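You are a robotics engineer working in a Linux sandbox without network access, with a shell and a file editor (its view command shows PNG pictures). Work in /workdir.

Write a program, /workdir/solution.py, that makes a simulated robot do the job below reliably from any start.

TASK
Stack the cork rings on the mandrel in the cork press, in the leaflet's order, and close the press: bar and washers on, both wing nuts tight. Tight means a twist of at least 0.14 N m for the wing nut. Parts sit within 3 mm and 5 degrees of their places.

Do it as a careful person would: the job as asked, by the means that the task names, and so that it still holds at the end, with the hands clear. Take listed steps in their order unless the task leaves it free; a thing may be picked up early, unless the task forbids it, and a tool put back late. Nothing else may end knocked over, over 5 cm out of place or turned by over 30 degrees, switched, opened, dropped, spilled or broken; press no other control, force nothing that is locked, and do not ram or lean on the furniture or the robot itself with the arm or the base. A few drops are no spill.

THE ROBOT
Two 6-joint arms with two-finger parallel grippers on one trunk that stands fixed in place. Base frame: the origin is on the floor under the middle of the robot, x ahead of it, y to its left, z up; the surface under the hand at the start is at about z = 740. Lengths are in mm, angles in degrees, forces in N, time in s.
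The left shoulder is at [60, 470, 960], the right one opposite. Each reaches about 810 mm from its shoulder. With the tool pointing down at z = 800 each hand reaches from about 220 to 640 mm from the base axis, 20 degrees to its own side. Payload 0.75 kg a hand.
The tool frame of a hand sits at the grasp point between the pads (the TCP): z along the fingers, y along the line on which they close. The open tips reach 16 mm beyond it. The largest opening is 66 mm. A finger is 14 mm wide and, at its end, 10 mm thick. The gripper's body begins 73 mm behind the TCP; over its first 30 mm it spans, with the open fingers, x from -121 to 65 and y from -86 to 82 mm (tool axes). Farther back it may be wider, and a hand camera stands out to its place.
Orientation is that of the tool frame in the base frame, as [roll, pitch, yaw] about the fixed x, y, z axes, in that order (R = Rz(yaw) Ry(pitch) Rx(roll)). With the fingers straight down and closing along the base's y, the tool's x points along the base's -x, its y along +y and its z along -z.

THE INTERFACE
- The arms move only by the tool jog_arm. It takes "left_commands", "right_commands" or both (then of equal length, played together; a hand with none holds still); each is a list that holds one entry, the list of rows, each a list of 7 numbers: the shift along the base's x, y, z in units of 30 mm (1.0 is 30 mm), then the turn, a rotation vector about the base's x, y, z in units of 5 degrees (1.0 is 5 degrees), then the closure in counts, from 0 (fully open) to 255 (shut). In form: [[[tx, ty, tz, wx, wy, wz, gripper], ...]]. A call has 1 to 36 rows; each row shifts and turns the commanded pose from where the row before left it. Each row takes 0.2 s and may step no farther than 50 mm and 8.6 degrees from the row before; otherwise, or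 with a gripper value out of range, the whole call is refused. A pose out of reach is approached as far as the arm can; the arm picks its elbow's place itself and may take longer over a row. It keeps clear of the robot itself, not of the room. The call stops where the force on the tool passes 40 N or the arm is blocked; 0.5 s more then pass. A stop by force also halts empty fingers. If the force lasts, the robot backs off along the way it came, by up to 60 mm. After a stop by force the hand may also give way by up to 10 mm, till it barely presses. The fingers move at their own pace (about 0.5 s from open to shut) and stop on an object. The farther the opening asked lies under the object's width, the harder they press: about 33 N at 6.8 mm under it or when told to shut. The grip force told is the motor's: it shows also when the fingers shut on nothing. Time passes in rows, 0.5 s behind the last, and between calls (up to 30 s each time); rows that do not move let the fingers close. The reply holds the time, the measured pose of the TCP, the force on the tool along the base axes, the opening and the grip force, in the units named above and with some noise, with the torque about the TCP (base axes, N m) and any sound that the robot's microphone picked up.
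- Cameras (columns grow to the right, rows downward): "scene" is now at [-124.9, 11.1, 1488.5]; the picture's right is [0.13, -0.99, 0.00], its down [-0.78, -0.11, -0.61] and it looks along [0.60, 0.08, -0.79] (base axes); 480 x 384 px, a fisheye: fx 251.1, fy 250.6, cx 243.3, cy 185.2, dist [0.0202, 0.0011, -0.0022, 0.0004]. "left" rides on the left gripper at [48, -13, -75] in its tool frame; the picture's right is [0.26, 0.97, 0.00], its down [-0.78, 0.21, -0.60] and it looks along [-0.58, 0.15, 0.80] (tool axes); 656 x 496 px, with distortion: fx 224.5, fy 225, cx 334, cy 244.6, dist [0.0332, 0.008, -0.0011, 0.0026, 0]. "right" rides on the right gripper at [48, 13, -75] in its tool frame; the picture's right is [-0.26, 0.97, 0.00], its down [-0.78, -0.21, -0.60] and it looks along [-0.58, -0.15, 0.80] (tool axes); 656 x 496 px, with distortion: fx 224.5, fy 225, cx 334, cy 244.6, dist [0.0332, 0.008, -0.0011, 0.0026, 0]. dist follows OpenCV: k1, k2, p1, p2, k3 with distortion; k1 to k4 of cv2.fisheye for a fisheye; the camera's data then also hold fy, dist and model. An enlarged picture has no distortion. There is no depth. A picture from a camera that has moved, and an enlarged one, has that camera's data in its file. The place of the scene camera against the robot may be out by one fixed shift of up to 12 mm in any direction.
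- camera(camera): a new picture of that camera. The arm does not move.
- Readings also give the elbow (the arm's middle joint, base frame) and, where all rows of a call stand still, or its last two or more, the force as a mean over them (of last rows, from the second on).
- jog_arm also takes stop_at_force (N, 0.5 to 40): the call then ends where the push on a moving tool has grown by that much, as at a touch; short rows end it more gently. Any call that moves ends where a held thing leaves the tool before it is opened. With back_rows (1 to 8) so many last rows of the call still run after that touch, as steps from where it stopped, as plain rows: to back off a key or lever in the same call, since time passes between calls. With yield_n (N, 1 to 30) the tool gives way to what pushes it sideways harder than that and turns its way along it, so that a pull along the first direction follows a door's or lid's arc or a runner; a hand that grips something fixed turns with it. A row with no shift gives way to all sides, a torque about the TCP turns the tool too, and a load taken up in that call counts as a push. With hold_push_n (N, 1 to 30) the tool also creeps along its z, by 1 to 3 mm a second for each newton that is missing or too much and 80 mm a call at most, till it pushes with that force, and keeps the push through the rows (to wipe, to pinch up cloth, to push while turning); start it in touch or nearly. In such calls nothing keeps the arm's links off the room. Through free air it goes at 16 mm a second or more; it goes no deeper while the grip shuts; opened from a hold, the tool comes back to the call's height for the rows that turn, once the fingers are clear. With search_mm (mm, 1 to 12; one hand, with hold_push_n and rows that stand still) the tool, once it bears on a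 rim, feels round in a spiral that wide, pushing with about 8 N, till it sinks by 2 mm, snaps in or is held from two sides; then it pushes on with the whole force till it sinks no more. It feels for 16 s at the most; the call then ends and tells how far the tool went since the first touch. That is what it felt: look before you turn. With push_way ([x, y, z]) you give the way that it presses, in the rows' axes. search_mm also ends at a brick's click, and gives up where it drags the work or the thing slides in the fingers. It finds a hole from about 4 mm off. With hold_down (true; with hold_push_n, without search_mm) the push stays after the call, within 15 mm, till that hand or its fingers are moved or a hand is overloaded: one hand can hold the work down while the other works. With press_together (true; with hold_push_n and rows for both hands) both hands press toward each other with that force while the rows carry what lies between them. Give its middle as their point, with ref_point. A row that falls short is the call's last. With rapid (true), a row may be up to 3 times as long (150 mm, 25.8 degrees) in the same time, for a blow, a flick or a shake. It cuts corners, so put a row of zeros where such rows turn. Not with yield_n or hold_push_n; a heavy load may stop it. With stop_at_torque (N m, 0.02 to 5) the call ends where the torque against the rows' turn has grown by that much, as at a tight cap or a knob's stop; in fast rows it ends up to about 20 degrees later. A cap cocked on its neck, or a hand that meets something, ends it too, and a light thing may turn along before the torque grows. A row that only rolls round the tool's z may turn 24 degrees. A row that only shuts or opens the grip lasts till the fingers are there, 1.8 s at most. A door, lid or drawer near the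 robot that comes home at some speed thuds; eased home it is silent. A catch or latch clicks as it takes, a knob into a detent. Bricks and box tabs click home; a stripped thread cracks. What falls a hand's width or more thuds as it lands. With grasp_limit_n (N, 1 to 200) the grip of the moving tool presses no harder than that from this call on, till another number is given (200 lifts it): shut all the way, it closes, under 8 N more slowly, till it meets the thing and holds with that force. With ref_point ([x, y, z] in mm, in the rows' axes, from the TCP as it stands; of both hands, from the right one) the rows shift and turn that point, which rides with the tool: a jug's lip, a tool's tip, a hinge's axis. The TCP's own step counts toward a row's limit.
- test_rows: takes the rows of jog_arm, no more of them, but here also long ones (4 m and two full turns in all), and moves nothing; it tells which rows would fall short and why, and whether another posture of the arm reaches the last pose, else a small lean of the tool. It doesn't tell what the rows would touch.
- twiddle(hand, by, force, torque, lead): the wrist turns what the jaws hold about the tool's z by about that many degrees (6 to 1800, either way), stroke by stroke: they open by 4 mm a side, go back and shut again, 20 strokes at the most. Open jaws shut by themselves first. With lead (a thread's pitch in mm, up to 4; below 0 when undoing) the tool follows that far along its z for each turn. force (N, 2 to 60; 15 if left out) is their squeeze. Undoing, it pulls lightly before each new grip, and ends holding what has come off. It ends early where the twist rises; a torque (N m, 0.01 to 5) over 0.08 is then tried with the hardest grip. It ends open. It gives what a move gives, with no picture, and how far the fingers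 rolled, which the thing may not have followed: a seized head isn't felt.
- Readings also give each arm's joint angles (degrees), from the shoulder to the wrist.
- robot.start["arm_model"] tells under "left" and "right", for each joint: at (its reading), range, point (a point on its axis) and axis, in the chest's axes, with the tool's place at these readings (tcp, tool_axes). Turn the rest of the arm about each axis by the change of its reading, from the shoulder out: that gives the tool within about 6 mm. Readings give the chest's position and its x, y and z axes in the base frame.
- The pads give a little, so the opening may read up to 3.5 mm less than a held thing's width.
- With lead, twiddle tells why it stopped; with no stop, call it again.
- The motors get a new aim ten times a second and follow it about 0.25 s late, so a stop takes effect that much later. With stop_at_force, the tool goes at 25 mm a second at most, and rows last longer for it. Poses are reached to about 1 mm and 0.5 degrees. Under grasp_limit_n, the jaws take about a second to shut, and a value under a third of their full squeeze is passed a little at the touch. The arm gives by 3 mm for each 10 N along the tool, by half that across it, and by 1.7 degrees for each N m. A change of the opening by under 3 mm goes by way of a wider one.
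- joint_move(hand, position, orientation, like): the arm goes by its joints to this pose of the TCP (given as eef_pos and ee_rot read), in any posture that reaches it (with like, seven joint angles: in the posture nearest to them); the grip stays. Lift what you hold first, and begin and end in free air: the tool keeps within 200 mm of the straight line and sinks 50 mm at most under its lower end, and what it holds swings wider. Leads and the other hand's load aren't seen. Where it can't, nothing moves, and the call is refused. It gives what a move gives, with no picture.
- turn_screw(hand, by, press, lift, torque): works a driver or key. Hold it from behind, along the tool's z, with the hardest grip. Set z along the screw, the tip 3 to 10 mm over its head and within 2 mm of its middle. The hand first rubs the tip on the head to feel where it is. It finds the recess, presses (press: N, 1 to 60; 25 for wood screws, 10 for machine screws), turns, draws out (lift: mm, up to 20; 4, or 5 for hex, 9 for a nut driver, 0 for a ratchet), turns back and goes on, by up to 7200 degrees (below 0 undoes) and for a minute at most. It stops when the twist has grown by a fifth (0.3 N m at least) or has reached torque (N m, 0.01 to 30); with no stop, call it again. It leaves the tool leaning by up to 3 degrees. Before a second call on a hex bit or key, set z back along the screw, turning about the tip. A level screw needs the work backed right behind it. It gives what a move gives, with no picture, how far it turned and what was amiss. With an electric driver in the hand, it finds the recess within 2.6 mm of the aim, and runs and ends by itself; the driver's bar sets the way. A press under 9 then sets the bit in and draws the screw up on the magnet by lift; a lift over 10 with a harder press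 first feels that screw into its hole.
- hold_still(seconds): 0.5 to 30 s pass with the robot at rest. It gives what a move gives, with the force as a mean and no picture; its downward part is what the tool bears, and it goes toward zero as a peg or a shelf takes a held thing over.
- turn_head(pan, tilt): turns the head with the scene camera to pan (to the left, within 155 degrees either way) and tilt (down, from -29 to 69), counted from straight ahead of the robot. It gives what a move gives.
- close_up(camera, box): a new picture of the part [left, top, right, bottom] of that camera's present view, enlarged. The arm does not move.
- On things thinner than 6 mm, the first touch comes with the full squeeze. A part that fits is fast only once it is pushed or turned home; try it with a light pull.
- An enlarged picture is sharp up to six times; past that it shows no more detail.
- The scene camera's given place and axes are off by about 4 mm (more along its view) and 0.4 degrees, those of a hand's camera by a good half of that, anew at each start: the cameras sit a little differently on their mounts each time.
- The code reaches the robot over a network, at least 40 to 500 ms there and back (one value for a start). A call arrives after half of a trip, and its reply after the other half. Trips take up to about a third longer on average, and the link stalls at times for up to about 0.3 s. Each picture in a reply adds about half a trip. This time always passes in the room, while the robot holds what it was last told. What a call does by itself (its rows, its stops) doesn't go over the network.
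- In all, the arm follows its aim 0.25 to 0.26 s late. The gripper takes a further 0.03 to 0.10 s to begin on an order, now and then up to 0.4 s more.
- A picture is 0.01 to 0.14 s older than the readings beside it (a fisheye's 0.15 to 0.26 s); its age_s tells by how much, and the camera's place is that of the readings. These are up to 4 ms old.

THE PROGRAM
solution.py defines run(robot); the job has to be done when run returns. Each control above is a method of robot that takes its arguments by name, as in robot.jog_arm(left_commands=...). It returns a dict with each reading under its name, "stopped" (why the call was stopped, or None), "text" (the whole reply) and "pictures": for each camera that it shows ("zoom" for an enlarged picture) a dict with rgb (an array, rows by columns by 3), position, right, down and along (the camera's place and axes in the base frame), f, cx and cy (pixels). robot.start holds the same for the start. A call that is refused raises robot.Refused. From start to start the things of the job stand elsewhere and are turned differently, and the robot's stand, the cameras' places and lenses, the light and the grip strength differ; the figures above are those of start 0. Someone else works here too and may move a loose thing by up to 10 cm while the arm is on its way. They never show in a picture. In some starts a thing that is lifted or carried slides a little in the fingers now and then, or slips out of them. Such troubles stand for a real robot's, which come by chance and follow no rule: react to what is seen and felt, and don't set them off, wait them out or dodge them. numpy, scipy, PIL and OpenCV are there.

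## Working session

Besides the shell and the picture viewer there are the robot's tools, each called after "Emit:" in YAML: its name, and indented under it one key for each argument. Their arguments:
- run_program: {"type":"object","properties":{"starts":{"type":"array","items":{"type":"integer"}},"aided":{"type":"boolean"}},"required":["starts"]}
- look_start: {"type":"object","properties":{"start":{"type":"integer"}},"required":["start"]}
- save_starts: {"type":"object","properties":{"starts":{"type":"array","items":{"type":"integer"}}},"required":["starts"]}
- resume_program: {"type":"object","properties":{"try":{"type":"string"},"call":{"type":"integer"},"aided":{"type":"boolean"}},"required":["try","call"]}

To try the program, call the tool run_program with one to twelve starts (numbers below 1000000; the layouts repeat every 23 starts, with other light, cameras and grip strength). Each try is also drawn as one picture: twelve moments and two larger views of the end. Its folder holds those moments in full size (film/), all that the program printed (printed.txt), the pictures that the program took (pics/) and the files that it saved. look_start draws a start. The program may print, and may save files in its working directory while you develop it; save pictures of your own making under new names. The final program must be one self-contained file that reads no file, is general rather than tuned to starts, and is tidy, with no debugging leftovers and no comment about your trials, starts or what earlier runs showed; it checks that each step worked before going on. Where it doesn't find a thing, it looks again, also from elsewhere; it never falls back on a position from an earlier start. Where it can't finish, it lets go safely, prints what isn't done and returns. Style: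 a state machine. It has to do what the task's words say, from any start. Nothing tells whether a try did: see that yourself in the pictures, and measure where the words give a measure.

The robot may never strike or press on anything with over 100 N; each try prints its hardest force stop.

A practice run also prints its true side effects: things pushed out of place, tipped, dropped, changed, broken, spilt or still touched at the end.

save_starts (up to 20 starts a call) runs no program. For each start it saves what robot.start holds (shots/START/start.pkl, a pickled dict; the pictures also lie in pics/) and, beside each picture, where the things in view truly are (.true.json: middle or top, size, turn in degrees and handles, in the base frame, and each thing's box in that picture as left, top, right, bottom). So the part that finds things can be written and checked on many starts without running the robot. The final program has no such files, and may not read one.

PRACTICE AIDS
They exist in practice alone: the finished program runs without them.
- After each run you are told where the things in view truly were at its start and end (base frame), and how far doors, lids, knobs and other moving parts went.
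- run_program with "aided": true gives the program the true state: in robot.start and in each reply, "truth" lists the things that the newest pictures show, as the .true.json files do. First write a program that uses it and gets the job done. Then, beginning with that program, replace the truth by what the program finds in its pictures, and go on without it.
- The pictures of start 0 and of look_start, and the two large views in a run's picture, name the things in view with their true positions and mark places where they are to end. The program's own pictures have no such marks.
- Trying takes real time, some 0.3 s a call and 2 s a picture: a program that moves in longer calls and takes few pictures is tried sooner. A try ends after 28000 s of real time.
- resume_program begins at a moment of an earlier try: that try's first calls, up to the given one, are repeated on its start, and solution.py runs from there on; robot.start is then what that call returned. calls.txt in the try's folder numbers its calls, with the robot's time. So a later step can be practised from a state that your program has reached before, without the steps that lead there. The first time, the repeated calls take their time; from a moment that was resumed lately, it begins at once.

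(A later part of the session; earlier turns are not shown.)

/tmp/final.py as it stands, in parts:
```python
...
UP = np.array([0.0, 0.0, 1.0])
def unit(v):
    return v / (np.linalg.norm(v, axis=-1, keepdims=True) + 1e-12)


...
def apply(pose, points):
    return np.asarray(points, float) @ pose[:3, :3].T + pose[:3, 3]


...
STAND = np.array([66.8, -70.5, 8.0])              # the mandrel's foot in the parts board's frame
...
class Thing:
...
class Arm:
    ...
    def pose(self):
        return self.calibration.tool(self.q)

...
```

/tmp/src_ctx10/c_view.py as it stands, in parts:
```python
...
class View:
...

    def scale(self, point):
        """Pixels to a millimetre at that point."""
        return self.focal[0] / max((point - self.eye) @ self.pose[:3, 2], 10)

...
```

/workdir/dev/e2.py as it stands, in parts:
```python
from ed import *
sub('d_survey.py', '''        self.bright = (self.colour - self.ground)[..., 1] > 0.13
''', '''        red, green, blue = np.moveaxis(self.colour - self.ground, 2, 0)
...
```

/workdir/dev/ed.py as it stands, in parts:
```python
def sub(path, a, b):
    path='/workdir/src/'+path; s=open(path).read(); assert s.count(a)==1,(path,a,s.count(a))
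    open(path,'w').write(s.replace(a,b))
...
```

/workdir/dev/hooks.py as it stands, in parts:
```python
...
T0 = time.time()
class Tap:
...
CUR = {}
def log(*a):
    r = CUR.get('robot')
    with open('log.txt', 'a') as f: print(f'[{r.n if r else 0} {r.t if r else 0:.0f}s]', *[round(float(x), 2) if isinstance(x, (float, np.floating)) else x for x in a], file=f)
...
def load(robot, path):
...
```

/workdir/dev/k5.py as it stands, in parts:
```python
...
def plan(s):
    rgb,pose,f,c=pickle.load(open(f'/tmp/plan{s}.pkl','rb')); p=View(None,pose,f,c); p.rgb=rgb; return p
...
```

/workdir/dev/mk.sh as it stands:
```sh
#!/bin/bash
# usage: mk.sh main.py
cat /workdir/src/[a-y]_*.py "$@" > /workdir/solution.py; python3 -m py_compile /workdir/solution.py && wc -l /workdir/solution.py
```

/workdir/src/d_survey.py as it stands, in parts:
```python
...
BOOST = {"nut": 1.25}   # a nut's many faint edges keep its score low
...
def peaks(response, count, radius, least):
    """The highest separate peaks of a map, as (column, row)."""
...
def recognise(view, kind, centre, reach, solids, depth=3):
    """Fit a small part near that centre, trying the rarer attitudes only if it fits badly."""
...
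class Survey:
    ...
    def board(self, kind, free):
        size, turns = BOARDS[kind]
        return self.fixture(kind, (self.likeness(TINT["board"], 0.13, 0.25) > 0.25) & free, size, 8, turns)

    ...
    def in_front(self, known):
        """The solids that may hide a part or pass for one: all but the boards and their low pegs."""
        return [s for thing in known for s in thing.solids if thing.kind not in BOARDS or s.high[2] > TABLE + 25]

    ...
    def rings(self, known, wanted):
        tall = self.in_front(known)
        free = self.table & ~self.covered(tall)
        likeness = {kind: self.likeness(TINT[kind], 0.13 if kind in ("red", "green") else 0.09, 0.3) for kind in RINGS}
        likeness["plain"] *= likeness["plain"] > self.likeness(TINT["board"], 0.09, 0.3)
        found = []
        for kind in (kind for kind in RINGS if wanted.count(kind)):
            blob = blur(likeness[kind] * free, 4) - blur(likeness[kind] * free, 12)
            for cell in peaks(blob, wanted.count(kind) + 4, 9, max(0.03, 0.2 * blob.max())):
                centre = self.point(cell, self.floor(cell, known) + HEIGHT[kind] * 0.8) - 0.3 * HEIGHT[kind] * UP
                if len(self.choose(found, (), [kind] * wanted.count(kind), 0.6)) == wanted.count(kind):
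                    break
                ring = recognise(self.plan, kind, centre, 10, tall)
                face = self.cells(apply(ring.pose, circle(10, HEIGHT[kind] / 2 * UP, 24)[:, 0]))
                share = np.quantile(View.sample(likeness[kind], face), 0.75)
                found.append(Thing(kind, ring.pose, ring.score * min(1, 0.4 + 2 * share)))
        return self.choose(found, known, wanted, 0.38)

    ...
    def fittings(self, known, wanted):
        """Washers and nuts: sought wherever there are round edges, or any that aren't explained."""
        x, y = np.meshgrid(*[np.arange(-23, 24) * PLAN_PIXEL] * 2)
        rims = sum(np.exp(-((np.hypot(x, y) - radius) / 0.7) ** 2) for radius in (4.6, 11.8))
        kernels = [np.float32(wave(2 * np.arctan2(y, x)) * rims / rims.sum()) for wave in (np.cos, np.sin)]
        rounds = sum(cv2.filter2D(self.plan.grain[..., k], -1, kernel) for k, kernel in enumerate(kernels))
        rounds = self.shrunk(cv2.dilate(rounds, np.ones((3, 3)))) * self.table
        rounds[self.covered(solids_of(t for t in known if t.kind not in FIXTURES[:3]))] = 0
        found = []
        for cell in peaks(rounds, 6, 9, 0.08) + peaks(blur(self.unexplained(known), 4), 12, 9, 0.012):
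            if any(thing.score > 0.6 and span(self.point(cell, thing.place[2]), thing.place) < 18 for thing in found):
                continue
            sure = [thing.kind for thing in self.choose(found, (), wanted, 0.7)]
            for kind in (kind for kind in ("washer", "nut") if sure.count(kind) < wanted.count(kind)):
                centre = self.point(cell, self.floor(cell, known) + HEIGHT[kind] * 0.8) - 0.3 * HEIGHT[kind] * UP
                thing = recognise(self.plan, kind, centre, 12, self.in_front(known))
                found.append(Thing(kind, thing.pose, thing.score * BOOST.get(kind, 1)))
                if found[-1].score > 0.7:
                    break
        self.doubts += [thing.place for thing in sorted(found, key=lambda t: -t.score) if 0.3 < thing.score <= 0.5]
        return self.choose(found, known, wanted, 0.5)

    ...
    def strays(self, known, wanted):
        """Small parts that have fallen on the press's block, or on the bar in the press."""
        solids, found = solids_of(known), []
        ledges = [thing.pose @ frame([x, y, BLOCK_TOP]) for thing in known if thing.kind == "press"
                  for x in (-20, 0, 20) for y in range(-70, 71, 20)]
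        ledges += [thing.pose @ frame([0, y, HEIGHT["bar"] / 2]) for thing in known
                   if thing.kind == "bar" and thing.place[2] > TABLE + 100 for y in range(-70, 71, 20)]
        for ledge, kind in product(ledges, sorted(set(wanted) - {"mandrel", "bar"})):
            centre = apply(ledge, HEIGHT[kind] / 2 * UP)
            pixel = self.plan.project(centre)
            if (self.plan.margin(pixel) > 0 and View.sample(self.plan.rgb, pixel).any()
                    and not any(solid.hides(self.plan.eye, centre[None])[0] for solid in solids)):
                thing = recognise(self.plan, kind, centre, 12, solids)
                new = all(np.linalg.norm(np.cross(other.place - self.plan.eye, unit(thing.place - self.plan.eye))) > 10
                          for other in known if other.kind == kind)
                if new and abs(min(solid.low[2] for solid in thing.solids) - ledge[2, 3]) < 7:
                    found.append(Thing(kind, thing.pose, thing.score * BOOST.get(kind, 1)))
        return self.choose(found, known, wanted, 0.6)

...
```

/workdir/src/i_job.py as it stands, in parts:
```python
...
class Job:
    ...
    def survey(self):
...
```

```bash
cd /workdir; cat src/i_job.py
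```

```text
# ---------------------------------------------------------------------------------------------
# The job, as a state machine.
# ---------------------------------------------------------------------------------------------

ENTRY = {"mandrel": 7, "bar": 5, "washer": 3.5, "nut": 2, **dict.fromkeys(RINGS, 7)}
IN_PLACE = {"mandrel": 0.35, "bar": 0.5, "washer": 0.45, "nut": 0.35, **dict.fromkeys(RINGS, 0.5)}   # least scores
SQUEEZE = {"washer": 12}   # N; a harder grip makes so thin a part spring out of the fingers
TIGHT = 0.5     # N m as the wrist reads it, which leaves a wide margin for its friction
PATIENCE = 30   # plans and troubles for one step of the job before giving up


class State(Enum):
    SURVEY = auto()      # find the things with the scene camera
    CALIBRATE = auto()   # learn where each hand truly is
    SEARCH = auto()      # look again for missing parts with the scene camera
    SWEEP = auto()       # look for them from the hands
    CHOOSE = auto()      # plan the next move
    SIGHT = auto()       # go to the part and look at it closely
    DRAG = auto()        # draw it to where it can be taken
    GRASP = auto()       # take it
    LAY = auto()         # lay it down on the table
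    HOVER = auto()       # bring it over its rod or hole
    INSERT = auto()      # ease it in
    RELEASE = auto()     # let go of it
    CHECK = auto()       # see that it is in its place
    RECHECK = auto()     # look for it there from elsewhere
    TIGHTEN = auto()     # bring a hand over a wing nut
    STROKE = auto()      # give the nut half a turn
    VERIFY = auto()      # look the closed press over
    RECOVER = auto()     # get clear after a step went wrong
    FINISH = auto()      # let go and clear the hands
    END = auto()


# Where to go on after a trouble in a state, if not by choosing anew.
RESUME = {State.SURVEY: State.SURVEY, State.CALIBRATE: State.CALIBRATE, State.SEARCH: State.SEARCH,
          State.INSERT: State.RECHECK, State.RELEASE: State.RECHECK, State.CHECK: State.RECHECK,
          State.RECHECK: State.RECHECK, State.TIGHTEN: State.TIGHTEN, State.STROKE: State.TIGHTEN,
          State.VERIFY: State.VERIFY}


class Trouble(Exception):
    """A step didn't work; then is the state in which to go on, if not the usual one."""

    def __init__(self, complaint, then=None):
        super().__init__(complaint)
        self.then = then


def require(condition, complaint, then=None):
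    if not condition:
        raise Trouble(complaint, then)


@dataclass
class Winding:
    """How far the work on one wing nut has got."""
    nut: Thing
    seated: float   # the height at which it will bear on its washer
    turned: float = 0
    tight: bool = False    # whether the last stroke on it ended at the full twist
    proven: bool = False   # and did so without turning it, with the other nut not turned since

    @property
    def gap(self):
        return self.nut.place[2] - self.seated


class Job:
    def __init__(self, robot):
        self.robot = robot
        self.arms = [Arm(robot, side) for side in SIDES]
        self.arm = self.arms[0]                      # the one at work
        self.bench = self.vantage = None             # vantage is the scene camera's corrected pose
        self.move = self.part = None                 # the move in hand, and its part as last seen
        self.seat = self.turn = self.mouth = None    # the seat as the hand sees it
        self.misses = self.level = 0                 # failed tries at the seat, and how much higher they felt it
        self.hints, self.dropped = [], False         # where missing parts may be, and whether one has fallen
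        self.windings, self.stance = [], None        # the nut in work comes first; the hand's axes over it
        self.complaint = self.resume = None
        self.efforts, self.done = 0, False

    def run(self):
        state = State.SURVEY
        while state is not State.END:
            log('STATE', state.name)
            try:
                state = getattr(self, state.name.lower())()
            except (Trouble, self.robot.Refused, ValueError, cv2.error) as error:
                log('TROUBLE', error if isinstance(error, Trouble) else traceback.format_exc())
                self.complaint = error
                if state is not State.RECOVER:
                    self.resume = getattr(error, "then", None) or RESUME.get(state, State.CHOOSE)
                state = State.END if state is State.FINISH else State.RECOVER
            save(self, state)
        print("The press is stacked and closed." if self.done else f"Not done: {self.undone()} ({self.complaint}).")

    def undone(self):
        return ", ".join((*ORDER[len(self.bench.placed) if self.bench else 0:], "tightening the wing nuts"))

    def persevere(self):
        self.efforts += 1
        require(self.efforts <= PATIENCE, self.complaint or "it takes too many moves")

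    # Looking ------------------------------------------------------------------------------------

    @staticmethod
    def parking(arm):
        return frame([230, 440 * SIDES[arm.side], 1090], pointing(0, 0))

    def park(self, *arms):
        for arm in arms:
            if arm.off(self.parking(arm)) > 50:
                busy, self.arm = self.arm, arm
                arm.travel(self.parking(arm), self.bench.obstacles())
                require(arm.off(self.parking(arm)) < 50, "the hand couldn't get clear")
                self.arm = busy

    def go(self, arm, pose):
        """Bring one hand to a pose, with the other out of its way."""
        self.park(*(other for other in self.arms if other is not arm))
        self.arm = arm
        require(arm.travel(pose, self.bench.obstacles()), "the hand couldn't get there")

    def handiest(self, plan):
        """The arm for which a plan comes cheapest, and that plan; the one at work is preferred."""
        options = [(cost + 0.5 * (arm is not self.arm), (arm, way)) for arm in self.arms for cost, way in [plan(arm)]]
        return cheapest(options)[1] or (None, None)

    def look_at(self, point, distance):
        """Bring a hand to where it sees that point; tells whether one could."""
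        arm, pose = self.handiest(lambda arm: plan_look(arm, point, distance, self.bench.obstacles()))
        if arm:
            self.go(arm, pose)
            arm.grip(WIDEST)
        return arm is not None

    def register(self, landmarks=None):
        """Correct the hand's calibration by a wide picture: (view, the motion that the picture still asks for)."""
        arm, bench = self.arm, self.bench
        landmarks = landmarks or [t for t in bench.fixtures + bench.loose
                                  if t.kind in FIXTURES[:3] or t.kind in RINGS and t.tilt < 4]
        view = arm.look()
        log('register', arm.pose[:3, 3])
        motion = arm.calibration.register(view, arm.q, landmarks, solids_of(bench.things))
        log('      ->', arm.pose[:3, 3], motion is not None)
        return view, np.eye(4) if motion is None else motion, motion is not None

    def overview(self):
        """A plan of the table from close-ups of the scene camera."""
        boxes = [[u, v, u + 84, v + 84] for v in (105, 182) for u in range(36, 345, 77)]
        return make_plan([View.of(self.robot.close_up(camera="scene", box=box)["pictures"]["zoom"]) for box in boxes])

    def survey(self):
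        for arm in self.arms:
            arm.swing_to(solve(arm.side, self.parking(arm)))
        self.robot.turn_head(pan=(0, 14, -14)[self.efforts % 3], tilt=48)
        survey = Survey(self.overview())
        fixtures = survey.fixtures()
        require(fixtures and fixtures[0].kind == "press" and (len(fixtures) == len(FIXTURES) or self.efforts > 2),
                "the press or its boards weren't found")
        self.bench = Bench(survey.outline, fixtures, survey.parts(fixtures, ORDER))
        self.vantage, self.hints = survey.plan.pose, survey.doubts
        log('loose', [(t.kind, *np.round(t.place).tolist(), round(t.tilt), round(float(t.score), 2)) for t in self.bench.loose], 'missing', self.bench.missing)
        return State.CALIBRATE

    def calibrate(self):
        x, y, _ = self.bench.press.place
        for arm in self.arms:
            sign, seen = SIDES[arm.side], 0
            for dx, dy, z, azimuth, tilt, roll in ((-170, 170, 1030, 0, 0, 0), (-120, 230, 1010, -55, 20, 10),
                                                   (-190, 60, 1010, 25, 15, -25), (-120, 200, 1000, -20, 40, 0)):
                place = [max(x + dx, 280), sign * np.clip(sign * y + dy, 0, 450), z]
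                self.go(arm, frame(place, pointing(sign * azimuth, tilt) @ rot_z(sign * roll)))
                arm.mounted = arm.mounted or arm.find_fingers()
                seen += self.register()[2]
            require(arm.mounted and seen > 1, "a hand's camera recognises too little")
        return State.SWEEP if self.bench.missing else State.CHOOSE

    def search(self):
        bench = self.bench
        self.park(*self.arms)
        plan = self.overview()
        plan.pose = self.vantage
        survey = Survey(plan, bench.phantoms)
        bench.fixtures = [survey.revisit(thing, solids_of(bench.things, thing)) for thing in bench.fixtures]
        found = survey.parts(bench.fixtures + bench.placed, ORDER[len(bench.placed):], self.dropped)
        bench.update(found)
        self.hints += survey.doubts
        log('found', [(t.kind, *np.round(t.place).tolist(), round(t.tilt), round(float(t.score), 2)) for t in found], 'missing', bench.missing)
        shot(survey.plan, found + bench.fixtures[:3], 'search')
        return State.SWEEP if bench.missing else State.CHOOSE

    def sweep(self):
        bench, obstacles = self.bench, self.bench.obstacles()
        points = bench.likely_places(self.hints)
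        self.hints = []
        while points and bench.missing:
            point = points.pop(0)
            if self.look_at(point, 170):
                self.register()
                view = self.arm.look([point], 130)
                survey = Survey(make_plan([view]), bench.phantoms, bench.outline, bench.things)
                found = survey.parts(bench.things, bench.missing, self.dropped)
                for part in found:
                    bench.note(part)
                log('swept', point, [(t.kind, *np.round(t.place).tolist(), round(t.tilt), round(float(t.score), 2)) for t in found])
                shot(view, found, 'sweep')
                points = [point for point in points if not view.shows(point, 25, obstacles.solids)]
        if not bench.candidates:
            self.efforts += PATIENCE // 3
            raise Trouble(f"the {bench.kind} wasn't found", State.SEARCH)
        return State.CHOOSE

    # Fetching -----------------------------------------------------------------------------------

    def choose(self):
        bench = self.bench
        self.persevere()
        if len(bench.placed) == len(ORDER):
            seated = bench.placed[-3].place[2] + (HEIGHT["washer"] + HEIGHT["nut"]) / 2
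            self.windings = [Winding(nut, seated) for nut in bench.placed[:-3:-1]]
            return State.TIGHTEN
        if not bench.candidates:
            return State.SEARCH
        self.move, self.misses, self.level = bench.next_move(self.arms, self.arm), 0, 0
        if not self.move:
            raise self.doubt()
        log('MOVE', self.move.arm.side, self.move.part.kind, self.move.part.place, self.move.part.tilt, *((self.move.hold.tilt, self.move.hold.aside, self.move.hold.width, self.move.opening, self.move.skew, 'to', self.move.seat.pose[:3, 3]) if isinstance(self.move, Carry) else ('DRAG', self.move.shift)))
        return State.SIGHT

    def doubt(self):
        """None of the parts can be taken as they are thought to lie, so they are looked at anew."""
        bench, parts = self.bench, self.bench.candidates
        self.efforts += PATIENCE // 10
        bench.failures["doubt"] += 1
        if bench.failures["doubt"] > 2:
            bench.phantoms += parts
        if bench.failures["doubt"] % 2:
            bench.loose, self.hints = [part for part in bench.loose if part not in parts], [p.place for p in parts]
        return Trouble(f"there is no way to take the {bench.kind}", State.SEARCH if bench.candidates else State.SWEEP)

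    def sight(self):
        bench, move = self.bench, self.move
        arm, expected = move.arm, move.part
        bench.failures[move.key] += 1
        arm.grip(move.opening)
        self.go(arm, approach(expected.kind, move.tool(expected)))
        self.register()
        bench.forget(expected)
        self.part = part = sight(arm, expected, 12, solids_of(bench.things))
        if part.score < SURE[part.kind]:
            bench.phantoms.append(expected)
            bench.failures[move.key] -= 0.7
            self.hints = [expected.place]
            raise Trouble(f"the {part.kind} isn't where it was seen", State.SEARCH)
        noted, change = bench.note(part), difference(part.pose, expected.pose)
        if (np.linalg.norm(change[:3]) > 6 or np.linalg.norm(change[3:]) > 9
                or isinstance(move, Carry) and move.room(noted, bench.obstacles(noted)) < 0):
            bench.failures[move.key] -= 0.7
            raise Trouble(f"the {part.kind} lies otherwise than it seemed")
        return State.GRASP if isinstance(move, Carry) else State.DRAG

    def drag(self):
        arm, bench, move, part = self.arm, self.bench, self.move, self.close_in()
        tool, point = move.tool(part), move.point
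        arm.settle(shifted(tool, 4 * UP), point, 0.7, 1.5)
        for press in (0, 5):
            miss = apply(arm.pose, point) - apply(tool, point)
            if arm.bearing < arm.FREE:
                arm.sink(np.r_[-miss * [miss[2] > 2, miss[2] > 2, miss[2] > 0], 0, 0, 0], point, press)
        miss = apply(arm.pose, point) - apply(tool, point)
        log('hooked', miss, arm.bearing, point, move.aside)
        shot(arm.look([part.place], 40), [part], 'hooked')
        require(np.hypot(*miss[:2]) < 5 and miss[2] < 2.5, f"the fingers didn't come down on the {part.kind}")
        arm.rub(move.end(arm.pose))
        moved = bench.flat(part.kind, apply(arm.pose, point) - move.aside)
        log('dragged', apply(arm.pose, point) - part.place, arm.bearing)
        bench.forget(self.part)
        arm.glide(shifted(arm.pose, 35 * UP))
        arm.grip(FORK_OPEN)
        self.find_again(moved)
        return State.CHOOSE

    def find_again(self, expected):
        """Note where a part has come to lie."""
        part = sight(self.arm, expected, 15, solids_of(self.bench.things))
        self.hints = [expected.place]
        require(part.score > SURE[part.kind], f"the {part.kind} has gone astray", State.SEARCH)
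        self.bench.note(part)

    def close_in(self):
        """Bring the fingers close to the part; gives the part as it is seen from there."""
        arm, part = self.arm, self.part
        require(arm.glide(approach(part.kind, self.move.tool(part), 0.25)), "the hand met something")
        closer = sight(arm, part, 3, solids_of(self.bench.others(part)))
        alike = angle_between(closer.pose[:3, 2], part.pose[:3, 2]) < 8
        return closer if alike and closer.score > SURE[part.kind] else part

    def grasp(self):
        arm, bench, move, part = self.arm, self.bench, self.move, self.close_in()
        tool = move.tool(part)
        if move.grounded:
            arm.settle(shifted(tool, 2 * UP), PAD, 0.8, 2)
            arm.set_down(tool, PAD, firmly=True)
        else:
            arm.settle(tool, PAD, 1.2, 1.0)
        miss = difference(arm.pose @ frame(PAD), tool @ frame(PAD))
        log('at part', miss, arm.bearing)
        require(np.hypot(*miss[:2]) < 3.5 and abs(miss[2]) < 3.5 and np.linalg.norm(miss[3:]) < 5 and not arm.stopped,
                f"the fingers didn't get round the {part.kind}")
        pose = inverse(arm.pose) @ tool @ inverse(move.grip)
        pose[1, 3] = 0
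        arm.grip(0, SQUEEZE.get(part.kind, UNLIMITED))
        arm.load, arm.width = Thing(part.kind, pose), move.hold.width
        if move.grounded:
            arm.relax()
        log('gripped', arm.opening)
        if arm.holding:
            arm.glide(shifted(arm.pose, (45 if part.kind == "mandrel" else 25) * UP), 6)
        if not arm.holding:
            arm.load = None
            arm.grip(move.opening)
            raise Trouble(f"the {part.kind} wasn't gripped")
        bench.forget(self.part)
        return State.HOVER if move.seat.depth else State.LAY

    def laying(self):
        """The hand's and the part's pose for laying it down: on a free spot or, failing that, where it lay."""
        arm, move, obstacles = self.arm, self.move, self.bench.obstacles()
        kind, planned = arm.load.kind, [] if move.seat.depth else [move.seat]
        for spot in planned + self.bench.spots(kind, arm, move.hold in SHIFTING)[:300]:
            grip = laid(kind, inverse(arm.load.pose), spot)
            turn = plan_place(arm, move.hold, grip, spot, obstacles)[1]
            if turn is not None:
                self.bench.failures[move.key] -= 0.8 * (spot in planned)
                return spot.at(0, turn) @ grip, spot.at(0, turn)
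        require(kind != "mandrel", "there is nowhere to lay the mandrel")
        return move.tool(self.part), self.part.pose

    def lay(self):
        arm, kind = self.arm, self.arm.load.kind
        self.examine()
        tool, pose = self.laying()
        self.go(arm, shifted(tool, 30 * UP))
        self.register()
        arm.glide(shifted(tool, 6 * UP))
        arm.set_down(tool, PAD)
        log('laid', difference(arm.pose, tool), arm.bearing)
        require(arm.holding, f"the {kind} slipped")
        arm.relax()
        self.let_go()
        arm.glide(approach(kind, arm.pose))
        self.find_again(Thing(kind, pose))
        return State.CHOOSE

    def examine(self, *also):
        """Take a close-up of the held part, and of these points too, and learn from it how the part is held."""
        arm = self.arm
        require(arm.holding, f"the {arm.load.kind} slipped")
        view = arm.look([underside(arm.held), *also], EXTENT[arm.load.kind] + 4)
        inspect(arm, view)
        shot(view, [arm.held], 'held')
        return view

    def let_go(self):
        self.arm.load = None
        self.arm.grip(released(self.arm.width), self.arm.squeeze)

    # Fitting ------------------------------------------------------------------------------------

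    def hover(self):
        arm, bench, seat = self.arm, self.bench, self.move.seat
        kind, grip = arm.load.kind, inverse(arm.load.pose)
        self.turn = plan_place(arm, self.move.hold, grip, seat, bench.obstacles())[1]
        tilt = heading(-grip[2, [2, 0]])
        if self.turn is None or kind != "mandrel" and not (-15 < tilt < 63 and abs(grip[2, 1]) < 0.3):
            return State.LAY
        pose = seat.at(seat.depth + HOVER, self.turn) @ grip
        asides = [pose @ frame([0, y * SIDES[arm.side], 0]) for y in (35, -55) if kind == "bar"]
        asides += [pose @ frame([-14, 0, 0])] * (kind in RINGS and tilt < 9)   # lest the part hide what it is to meet
        self.go(arm, next((aside for aside in asides if effort(arm.side, arm.calibration.joints(aside)) < 3), pose))
        require(arm.holding, f"the {kind} slipped")
        view, motion, _ = self.register([bench.press])
        shot(view, [Thing("press", motion @ bench.press.pose)], 'wide') if kind not in RINGS else 0
        self.seat = seat.moved(motion)
        self.mouth = underside(Thing(kind, self.seat.at(seat.depth + self.level)))
        if kind == "bar":
            inspect(arm, view)
            shot(view, [arm.held], 'held')
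        else:
            self.mouth = find_mouth(self.examine(self.mouth), kind, self.mouth)
        require(angle_between(inverse(arm.load.pose)[:3, 2], grip[:3, 2]) < 10, f"the {kind} has turned in the fingers")
        return State.INSERT

    def insert(self):
        arm, kind, seat = self.arm, self.arm.load.kind, self.seat
        push = min(arm.FREE + 1.5 * self.misses, 8) if kind in RINGS else 8
        entered = enter(arm, self.mouth, seat.at(0, self.turn)[:3, :3], ENTRY[kind], push)
        require(arm.holding, f"the {kind} slipped")
        if kind == "nut":
            require(start_thread(arm), "the nut didn't take the thread")
            return State.RELEASE
        if kind == "mandrel" and not entered:
            learn_from_touch(arm, self.mouth)
        elif kind in RINGS or not entered:
            felt = 0 if entered else underside(arm.held)[2] - self.mouth[2]
            self.level = np.clip(self.level + 0.6 * felt, -2, 2)
            self.examine(self.mouth)
            entered = entered and arm.held.tilt < 14 and span(underside(arm.held), self.mouth) < 7
        require(entered, f"the {kind} didn't go on")
        if kind == "washer":   # it may drop the rest of the way, for a push would tip the bar
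            return State.RELEASE
        grip = inverse(arm.load.pose)
        height = descent(arm.side, self.move.hold, grip, self.move.seat, self.turn, self.bench.obstacles())[1]
        height = seat.depth - ENTRY[kind] - 5 if height is None and kind in RINGS else height or 0
        arm.glide(seat.at(height, self.turn) @ grip, 8, touch=True)
        log('down', height, arm.held.place - seat.pose[:3, 3], arm.bearing)
        for _ in range(3):
            offset = arm.held.place - seat.at(height)[:3, 3]
            high = offset[2] > 1.5 and height == 0 and arm.bearing < arm.PRESSING
            if high or np.hypot(*offset[:2]) > 1.2 and kind in RINGS:
                arm.sink(np.r_[-offset, 0, 0, 0], underside(arm.load), 2 * high)
                log('home', arm.held.place - seat.pose[:3, 3], arm.bearing)
        require(kind != "bar" or offset[2] < 8, "the bar doesn't go down over the mandrel")
        return State.RELEASE

    def release(self):
        arm, kind = self.arm, self.bench.kind
        arm.relax()
        self.let_go()
        self.bench.unsure = [self.fitted(self.move.seat)]
        if kind in RINGS:
            away = shifted(arm.pose, max(self.mouth[2] + 28 - arm.pose[2, 3], 20) * UP)
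        else:
            away = backed(arm.pose, 70 if kind == "mandrel" else 35)
        require(arm.glide(away, 12), "the hand met something")
        return State.CHECK

    def fitted(self, seat):
        """The part in hand as it stands when it is on that seat; a nut has only just taken its thread."""
        return Thing(self.bench.kind, seat.at(seat.depth * (self.bench.kind == "nut"), self.turn))

    def confirm(self, seat):
        """Count the part as placed if the hand sees it on that seat."""
        bench, part = self.bench, self.fitted(seat)
        found = sight_fitted(self.arm, part, solids_of(bench.fixtures + bench.placed))
        if found.score < IN_PLACE[part.kind] or abs(found.place[2] - part.place[2]) > 5 + ROCKING.get(part.kind, 0):
            return False
        log('PLACED', part.kind, len(bench.placed) + 1, found.score, difference(found.pose, part.pose))
        bench.placed.append(self.fitted(self.move.seat))
        bench.failures.clear()
        bench.unsure, self.efforts, self.dropped = [], 0, False
        return True

    def check(self):
        return State.CHOOSE if self.confirm(self.seat) else State.RECHECK

    def recheck(self):
        bench, seat = self.bench, self.move.seat
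        part = self.fitted(seat)
        bench.unsure = [part]
        point = underside(part) + min(HEIGHT[part.kind], 40) * UP
        for distance in (60, 110):
            if self.look_at(point, distance) and self.confirm(seat.moved(self.register([bench.press])[1])):
                return State.CHOOSE
        bench.unsure, self.hints, self.dropped = [], [part.place], True
        raise Trouble(f"the {part.kind} isn't in its place", State.SEARCH)

    # Closing ------------------------------------------------------------------------------------

    def tighten(self):
        self.persevere()
        nut = self.windings[0].nut
        arm, self.stance = self.handiest(lambda arm: plan_fork(arm, nut, self.bench.obstacles()))
        require(arm, "no hand can turn the nut")
        arm.grip(FORK_OPEN)
        self.go(arm, shifted(fork_pose(nut, self.stance), 35 * UP))
        arm.anchor()
        self.register([self.bench.press])
        return State.STROKE

    def stroke(self):
        arm, (work, other) = self.arm, self.windings
        nut = sight_fitted(arm, work.nut, ())
        if nut.score < 0.3:
            work.tight = work.proven = False
            self.misses += 1
            if self.misses > 2:
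                self.lose(work.nut)
            raise Trouble("the nut isn't seen on its stud")
        work.nut, self.misses = nut, 0
        contact = straddle(arm, nut, self.stance)
        require(contact is not None, "the fingers didn't get astride the nut")
        if work.gap > 0.2 and work.turned < 1560 and arm.roll(STROKE_END - arm.q[5], stop_at_torque=0.15):
            twist = 0
        else:
            if arm.stopped:
                arm.roll(-25, 8)
                arm.anchor()
            twist = wind(arm, max(contact, arm.q[5] + 20), TIGHT)
        turned = max(arm.q[5] - contact, 0)
        work.turned += turned
        work.tight = twist >= TIGHT and arm.opening > FORK_SHUT   # the wings spread the fingers; mere rubbing doesn't
        work.proven, other.proven = work.tight and turned < 30, other.proven and turned < 30
        log('STROKE', work.nut.place[1], 'gap', work.gap, 'turned', turned, work.turned, 'twist', twist)
        arm.roll(-12, 6)
        arm.grip(FORK_OPEN)
        require(not arm.stopped and work.turned < 4000, "the nut doesn't get tight")
        if turned > 90:
            self.efforts = 0
        if not work.tight and (other.tight or work.gap > 1.2 or work.turned < other.turned + 270):
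            return State.STROKE
        arm.glide(shifted(arm.pose, 35 * UP))
        self.windings.reverse()
        return State.VERIFY if work.proven and other.proven else State.TIGHTEN

    def lose(self, nut):
        """A nut has come off its stud, so it is to be found and put on again."""
        bench = self.bench
        bench.placed = bench.placed[:-2] + [max(bench.placed[-2:], key=lambda thing: span(thing.place, nut.place))]
        self.hints, self.dropped = [nut.place], True
        raise Trouble("a nut has come off its stud", State.SEARCH)

    def verify(self):
        bench = self.bench
        bar = next(part for part in bench.placed if part.kind == "bar")
        require(self.look_at(bar.place, 90), "no hand can look at the bar")
        motion = self.register([bench.press])[1]
        found = sight_fitted(self.arm, Thing("bar", motion @ bar.pose), solids_of(bench.fixtures))
        offset = difference(found.pose, motion @ bar.pose)
        log('VERIFY', found.score, offset, [w.gap for w in self.windings])
        self.done = (found.score > 0.4 and abs(offset[2]) < 4.5 and found.tilt < 5
                     and all(work.gap < 4.5 for work in self.windings))
        self.complaint = "the bar or a nut isn't down in its place"
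        return State.FINISH

    # Troubles -----------------------------------------------------------------------------------

    def recover(self):
        arm, slipped = self.arm, self.arm.load and not self.arm.holding
        self.efforts += 1
        if self.efforts > PATIENCE + 4:
            return State.FINISH
        lowest = underside(arm.held) if arm.holding else apply(arm.pose, TIP * UP)
        if slipped:
            self.hints, self.dropped = [arm.held.place], True
            self.let_go()
        elif self.resume is State.TIGHTEN:
            arm.grip(FORK_OPEN)
        if lowest[2] < 975:
            on_rod = self.mouth is not None and span(lowest, self.mouth) < 30
            arm.glide(shifted(arm.pose, max(25, on_rod and self.mouth[2] + 12 - lowest[2]) * UP), 8)
        if arm.load:
            self.misses += 1
            tries = 10 if arm.load.kind == "mandrel" else 5
            again = self.move.seat.depth and self.misses % tries and self.efforts < PATIENCE
            return State.HOVER if again else State.LAY
        if self.efforts > PATIENCE:
            return State.FINISH
        return State.SEARCH if slipped and self.resume is State.CHOOSE else self.resume

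    def finish(self):
        arm = self.arm
        if arm.holding:
            arm.glide(shifted(arm.pose, (TABLE - arm.pose[2, 3]) * UP), 4, stop_at_force=12)
            self.let_go()
            arm.glide(shifted(arm.pose, 50 * UP))
        if self.bench:
            self.park(arm, *self.arms)
        return State.END
```

```bash
cd /workdir/dev; python3 - <<'EOF'
from ed import *
sub('c_view.py', '''    def scale(self, point):
''', '''    def aside(self, point, other):
        """How far a point lies from the line of sight to another."""
        return np.linalg.norm(np.cross(point - self.eye, unit(other - self.eye)))

    def scale(self, point):
''')
sub('d_survey.py', '''                new = all(np.linalg.norm(np.cross(other.place - self.plan.eye, unit(thing.place - self.plan.eye))) > 10
                          for other in known if other.kind == kind)
''', '''                new = all(self.plan.aside(other.place, thing.place) > 10 for other in known if other.kind == kind)
''')
sub('d_survey.py', '''        found = []
        for cell in peaks(rounds, 6, 9, 0.08)''', '''        sockets = [apply(board.pose, STAND + 27 * UP) for board in known if board.kind == "parts board"]
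        found = []
        for cell in peaks(rounds, 6, 9, 0.08)''')
sub('d_survey.py', '''                thing = recognise(self.plan, kind, centre, 12, self.in_front(known))
                found.append(Thing(kind, thing.pose, thing.score * BOOST.get(kind, 1)))
''', '''                thing = recognise(self.plan, kind, centre, 12, self.in_front(known))
                if any(self.plan.aside(socket, thing.place) < 7 for socket in sockets):
                    continue   # the top of the mandrel's empty stand looks like a washer
                found.append(Thing(kind, thing.pose, thing.score * BOOST.get(kind, 1)))
''')
EOF
grep -n "aside" ../src/*.py | head -30; cat k5.py | head -60; ls /tmp/plan*.pkl | wc -l
```

```text
../src/c_view.py:55:    def aside(self, point, other):
../src/d_survey.py:330:                if any(self.plan.aside(socket, thing.place) < 7 for socket in sockets):
../src/d_survey.py:384:                new = all(self.plan.aside(other.place, thing.place) > 10 for other in known if other.kind == kind)
../src/f_arm.py:309:            aside = solve(self.side, shifted(forward(self.side, q), rot_z(way) @ step))
../src/f_arm.py:310:            if strain(aside, 2) < np.inf and np.abs(aside - q).max() < 45:
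../src/f_arm.py:311:                ways.append([aside, self.raised(aside, 1020)])
../src/g_plan.py:18:    aside: float = 0          # how far from the axis, toward the wrist
../src/g_plan.py:26:                @ frame([-behind - self.aside, 0, lift - size / 2] - axes @ CORNER, axes))
../src/g_plan.py:144:    aside: np.ndarray   # where the part is pressed, from the middle of its top
../src/g_plan.py:155:        return frame(apply(part.pose, HEIGHT[part.kind] / 2 * UP) + self.aside - self.axes @ self.point, self.axes)
../src/g_plan.py:287:    for asides in ([0 * UP], circle(8, 0 * UP, 6)[:, 0])[:1 + (part.kind == "washer")]:
../src/g_plan.py:288:        drags = [Drag(arm, part, axes, aside) for axes in stances for aside in asides]
../src/i_job.py:229:        log('MOVE', self.move.arm.side, self.move.part.kind, self.move.part.place, self.move.part.tilt, *((self.move.hold.tilt, self.move.hold.aside, self.move.hold.width, self.move.opening, self.move.skew, 'to', self.move.seat.pose[:3, 3]) if isinstance(self.move, Carry) else ('DRAG', self.move.shift)))
../src/i_job.py:273:        log('hooked', miss, arm.bearing, point, move.aside)
../src/i_job.py:277:        moved = bench.flat(part.kind, apply(arm.pose, point) - move.aside)
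../src/i_job.py:380:        asides = [pose @ frame([0, y * SIDES[arm.side], 0]) for y in (35, -55) if kind == "bar"]
../src/i_job.py:381:        asides += [pose @ frame([-14, 0, 0])] * (kind in RINGS and tilt < 9)   # lest the part hide what it is to meet
../src/i_job.py:382:        self.go(arm, next((aside for aside in asides if effort(arm.side, arm.calibration.joints(aside)) < 3), pose))
from lib import *
from multiprocessing import Pool
import lib
cv2.setNumThreads(1)
def plan(s):
    rgb,pose,f,c=pickle.load(open(f'/tmp/plan{s}.pkl','rb')); p=View(None,pose,f,c); p.rgb=rgb; return p
old=lib.peaks; V={}
def pk(r,*a): V['m']=r.max(); return old(r,*a)
lib.peaks=pk
def one(s):
    p=plan(s); S=Survey(p); t=time.process_time(); L=S.leaflet(); t=time.process_time()-t
    im=S.shrunk(p.rgb).copy(); c=None
    if L:
        cv2.polylines(im,[cv2.convexHull(np.int32(S.cells(L[0].solids[0].corners)))],True,(255,0,0),2)
        d=(S.colour-S.ground)[S.covered(L[0].solids,0)]; c=np.quantile(d,.6,axis=0)
    return s,(L[0].place[:2].round(),round(heading(L[0].pose[:3,0]))) if L else None,im[:230],V['m'],c,t
if __name__=='__main__':
    O={r[0]:r[1] for r in pickle.load(open('/tmp/leaf.pkl','rb'))}
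    with Pool(2) as p: R=p.map(one,list(O))
    for s,x,_,m,c,t in R: print(s,x,(x[0]-O[s][0],x[1]-O[s][1]) if O[s] and x else '',round(float(m),2),c,round(t,1))
    montage([r[2] for r in R],'/workdir/pics/a.jpg',4,(440,122),labels=[r[0] for r in R])
43
```

```bash
cd /workdir; cat > dev/x6.py <<'EOF'
def run(robot):
    CUR['limit'] = 1200
    robot = CUR['robot'] = Tap(robot); job = Job(robot)
    over = job.overview
    def keep():
        p = over(); pickle.dump((p.rgb, p.pose.copy(), p.focal, p.centre), open('plan.pkl', 'wb')); return p
    job.overview = keep
    try:
        job.survey()
        pickle.dump([(t.kind, t.pose, float(t.score)) for t in job.bench.fixtures + job.bench.loose], open('found.pkl', 'wb'))
        print('missing', job.bench.missing)
    except Exception: log(traceback.format_exc()); print('CRASH')
    log('END real', time.time() - T0, 'cpu', time.process_time())
EOF
dev/mk.sh dev/hooks.py dev/x6.py; python3 -c "
import json; d=json.load(open('shots/1/pics/000_scene.true.json')); print(d.keys()); print(len(d['things'])); print(d['things'][:3])"; ls shots; df -h /workdir /tmp | cat
```

```text
2900 /workdir/solution.py
dict_keys(['time_s', 'things'])
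16
[{'name': 'burl cork ring', 'centre': [591.0, 445.0, 746.0], 'size': [31.0, 31.0, 13.0], 'yaw': -141.0, 'tilt': 0, 'foot_top_z': [740.0, 753.0], 'box': [81, 112, 89, 120]}, {'name': 'burl cork ring', 'centre': [327.0, 75.0, 746.0], 'size': [31.0, 31.0, 13.0], 'yaw': 105.0, 'tilt': 0, 'foot_top_z': [740.0, 753.0], 'box': [173, 137, 182, 147]}, {'name': 'trim cork ring', 'centre': [318.0, 133.0, 743.0], 'size': [31.0, 31.0, 6.0], 'yaw': -108.0, 'tilt': 0, 'foot_top_z': [740.0, 746.0], 'box': [157, 145, 167, 155]}]
0
1
10
11
12
13
14
15
16
17
18
19
2
20
21
22
3
4
5
6
7
8
9
Filesystem      Size  Used Avail Use% Mounted on
/dev/vda        252G  7.1G   75G   9% /
/dev/vda        252G  7.1G   75G   9% /
```

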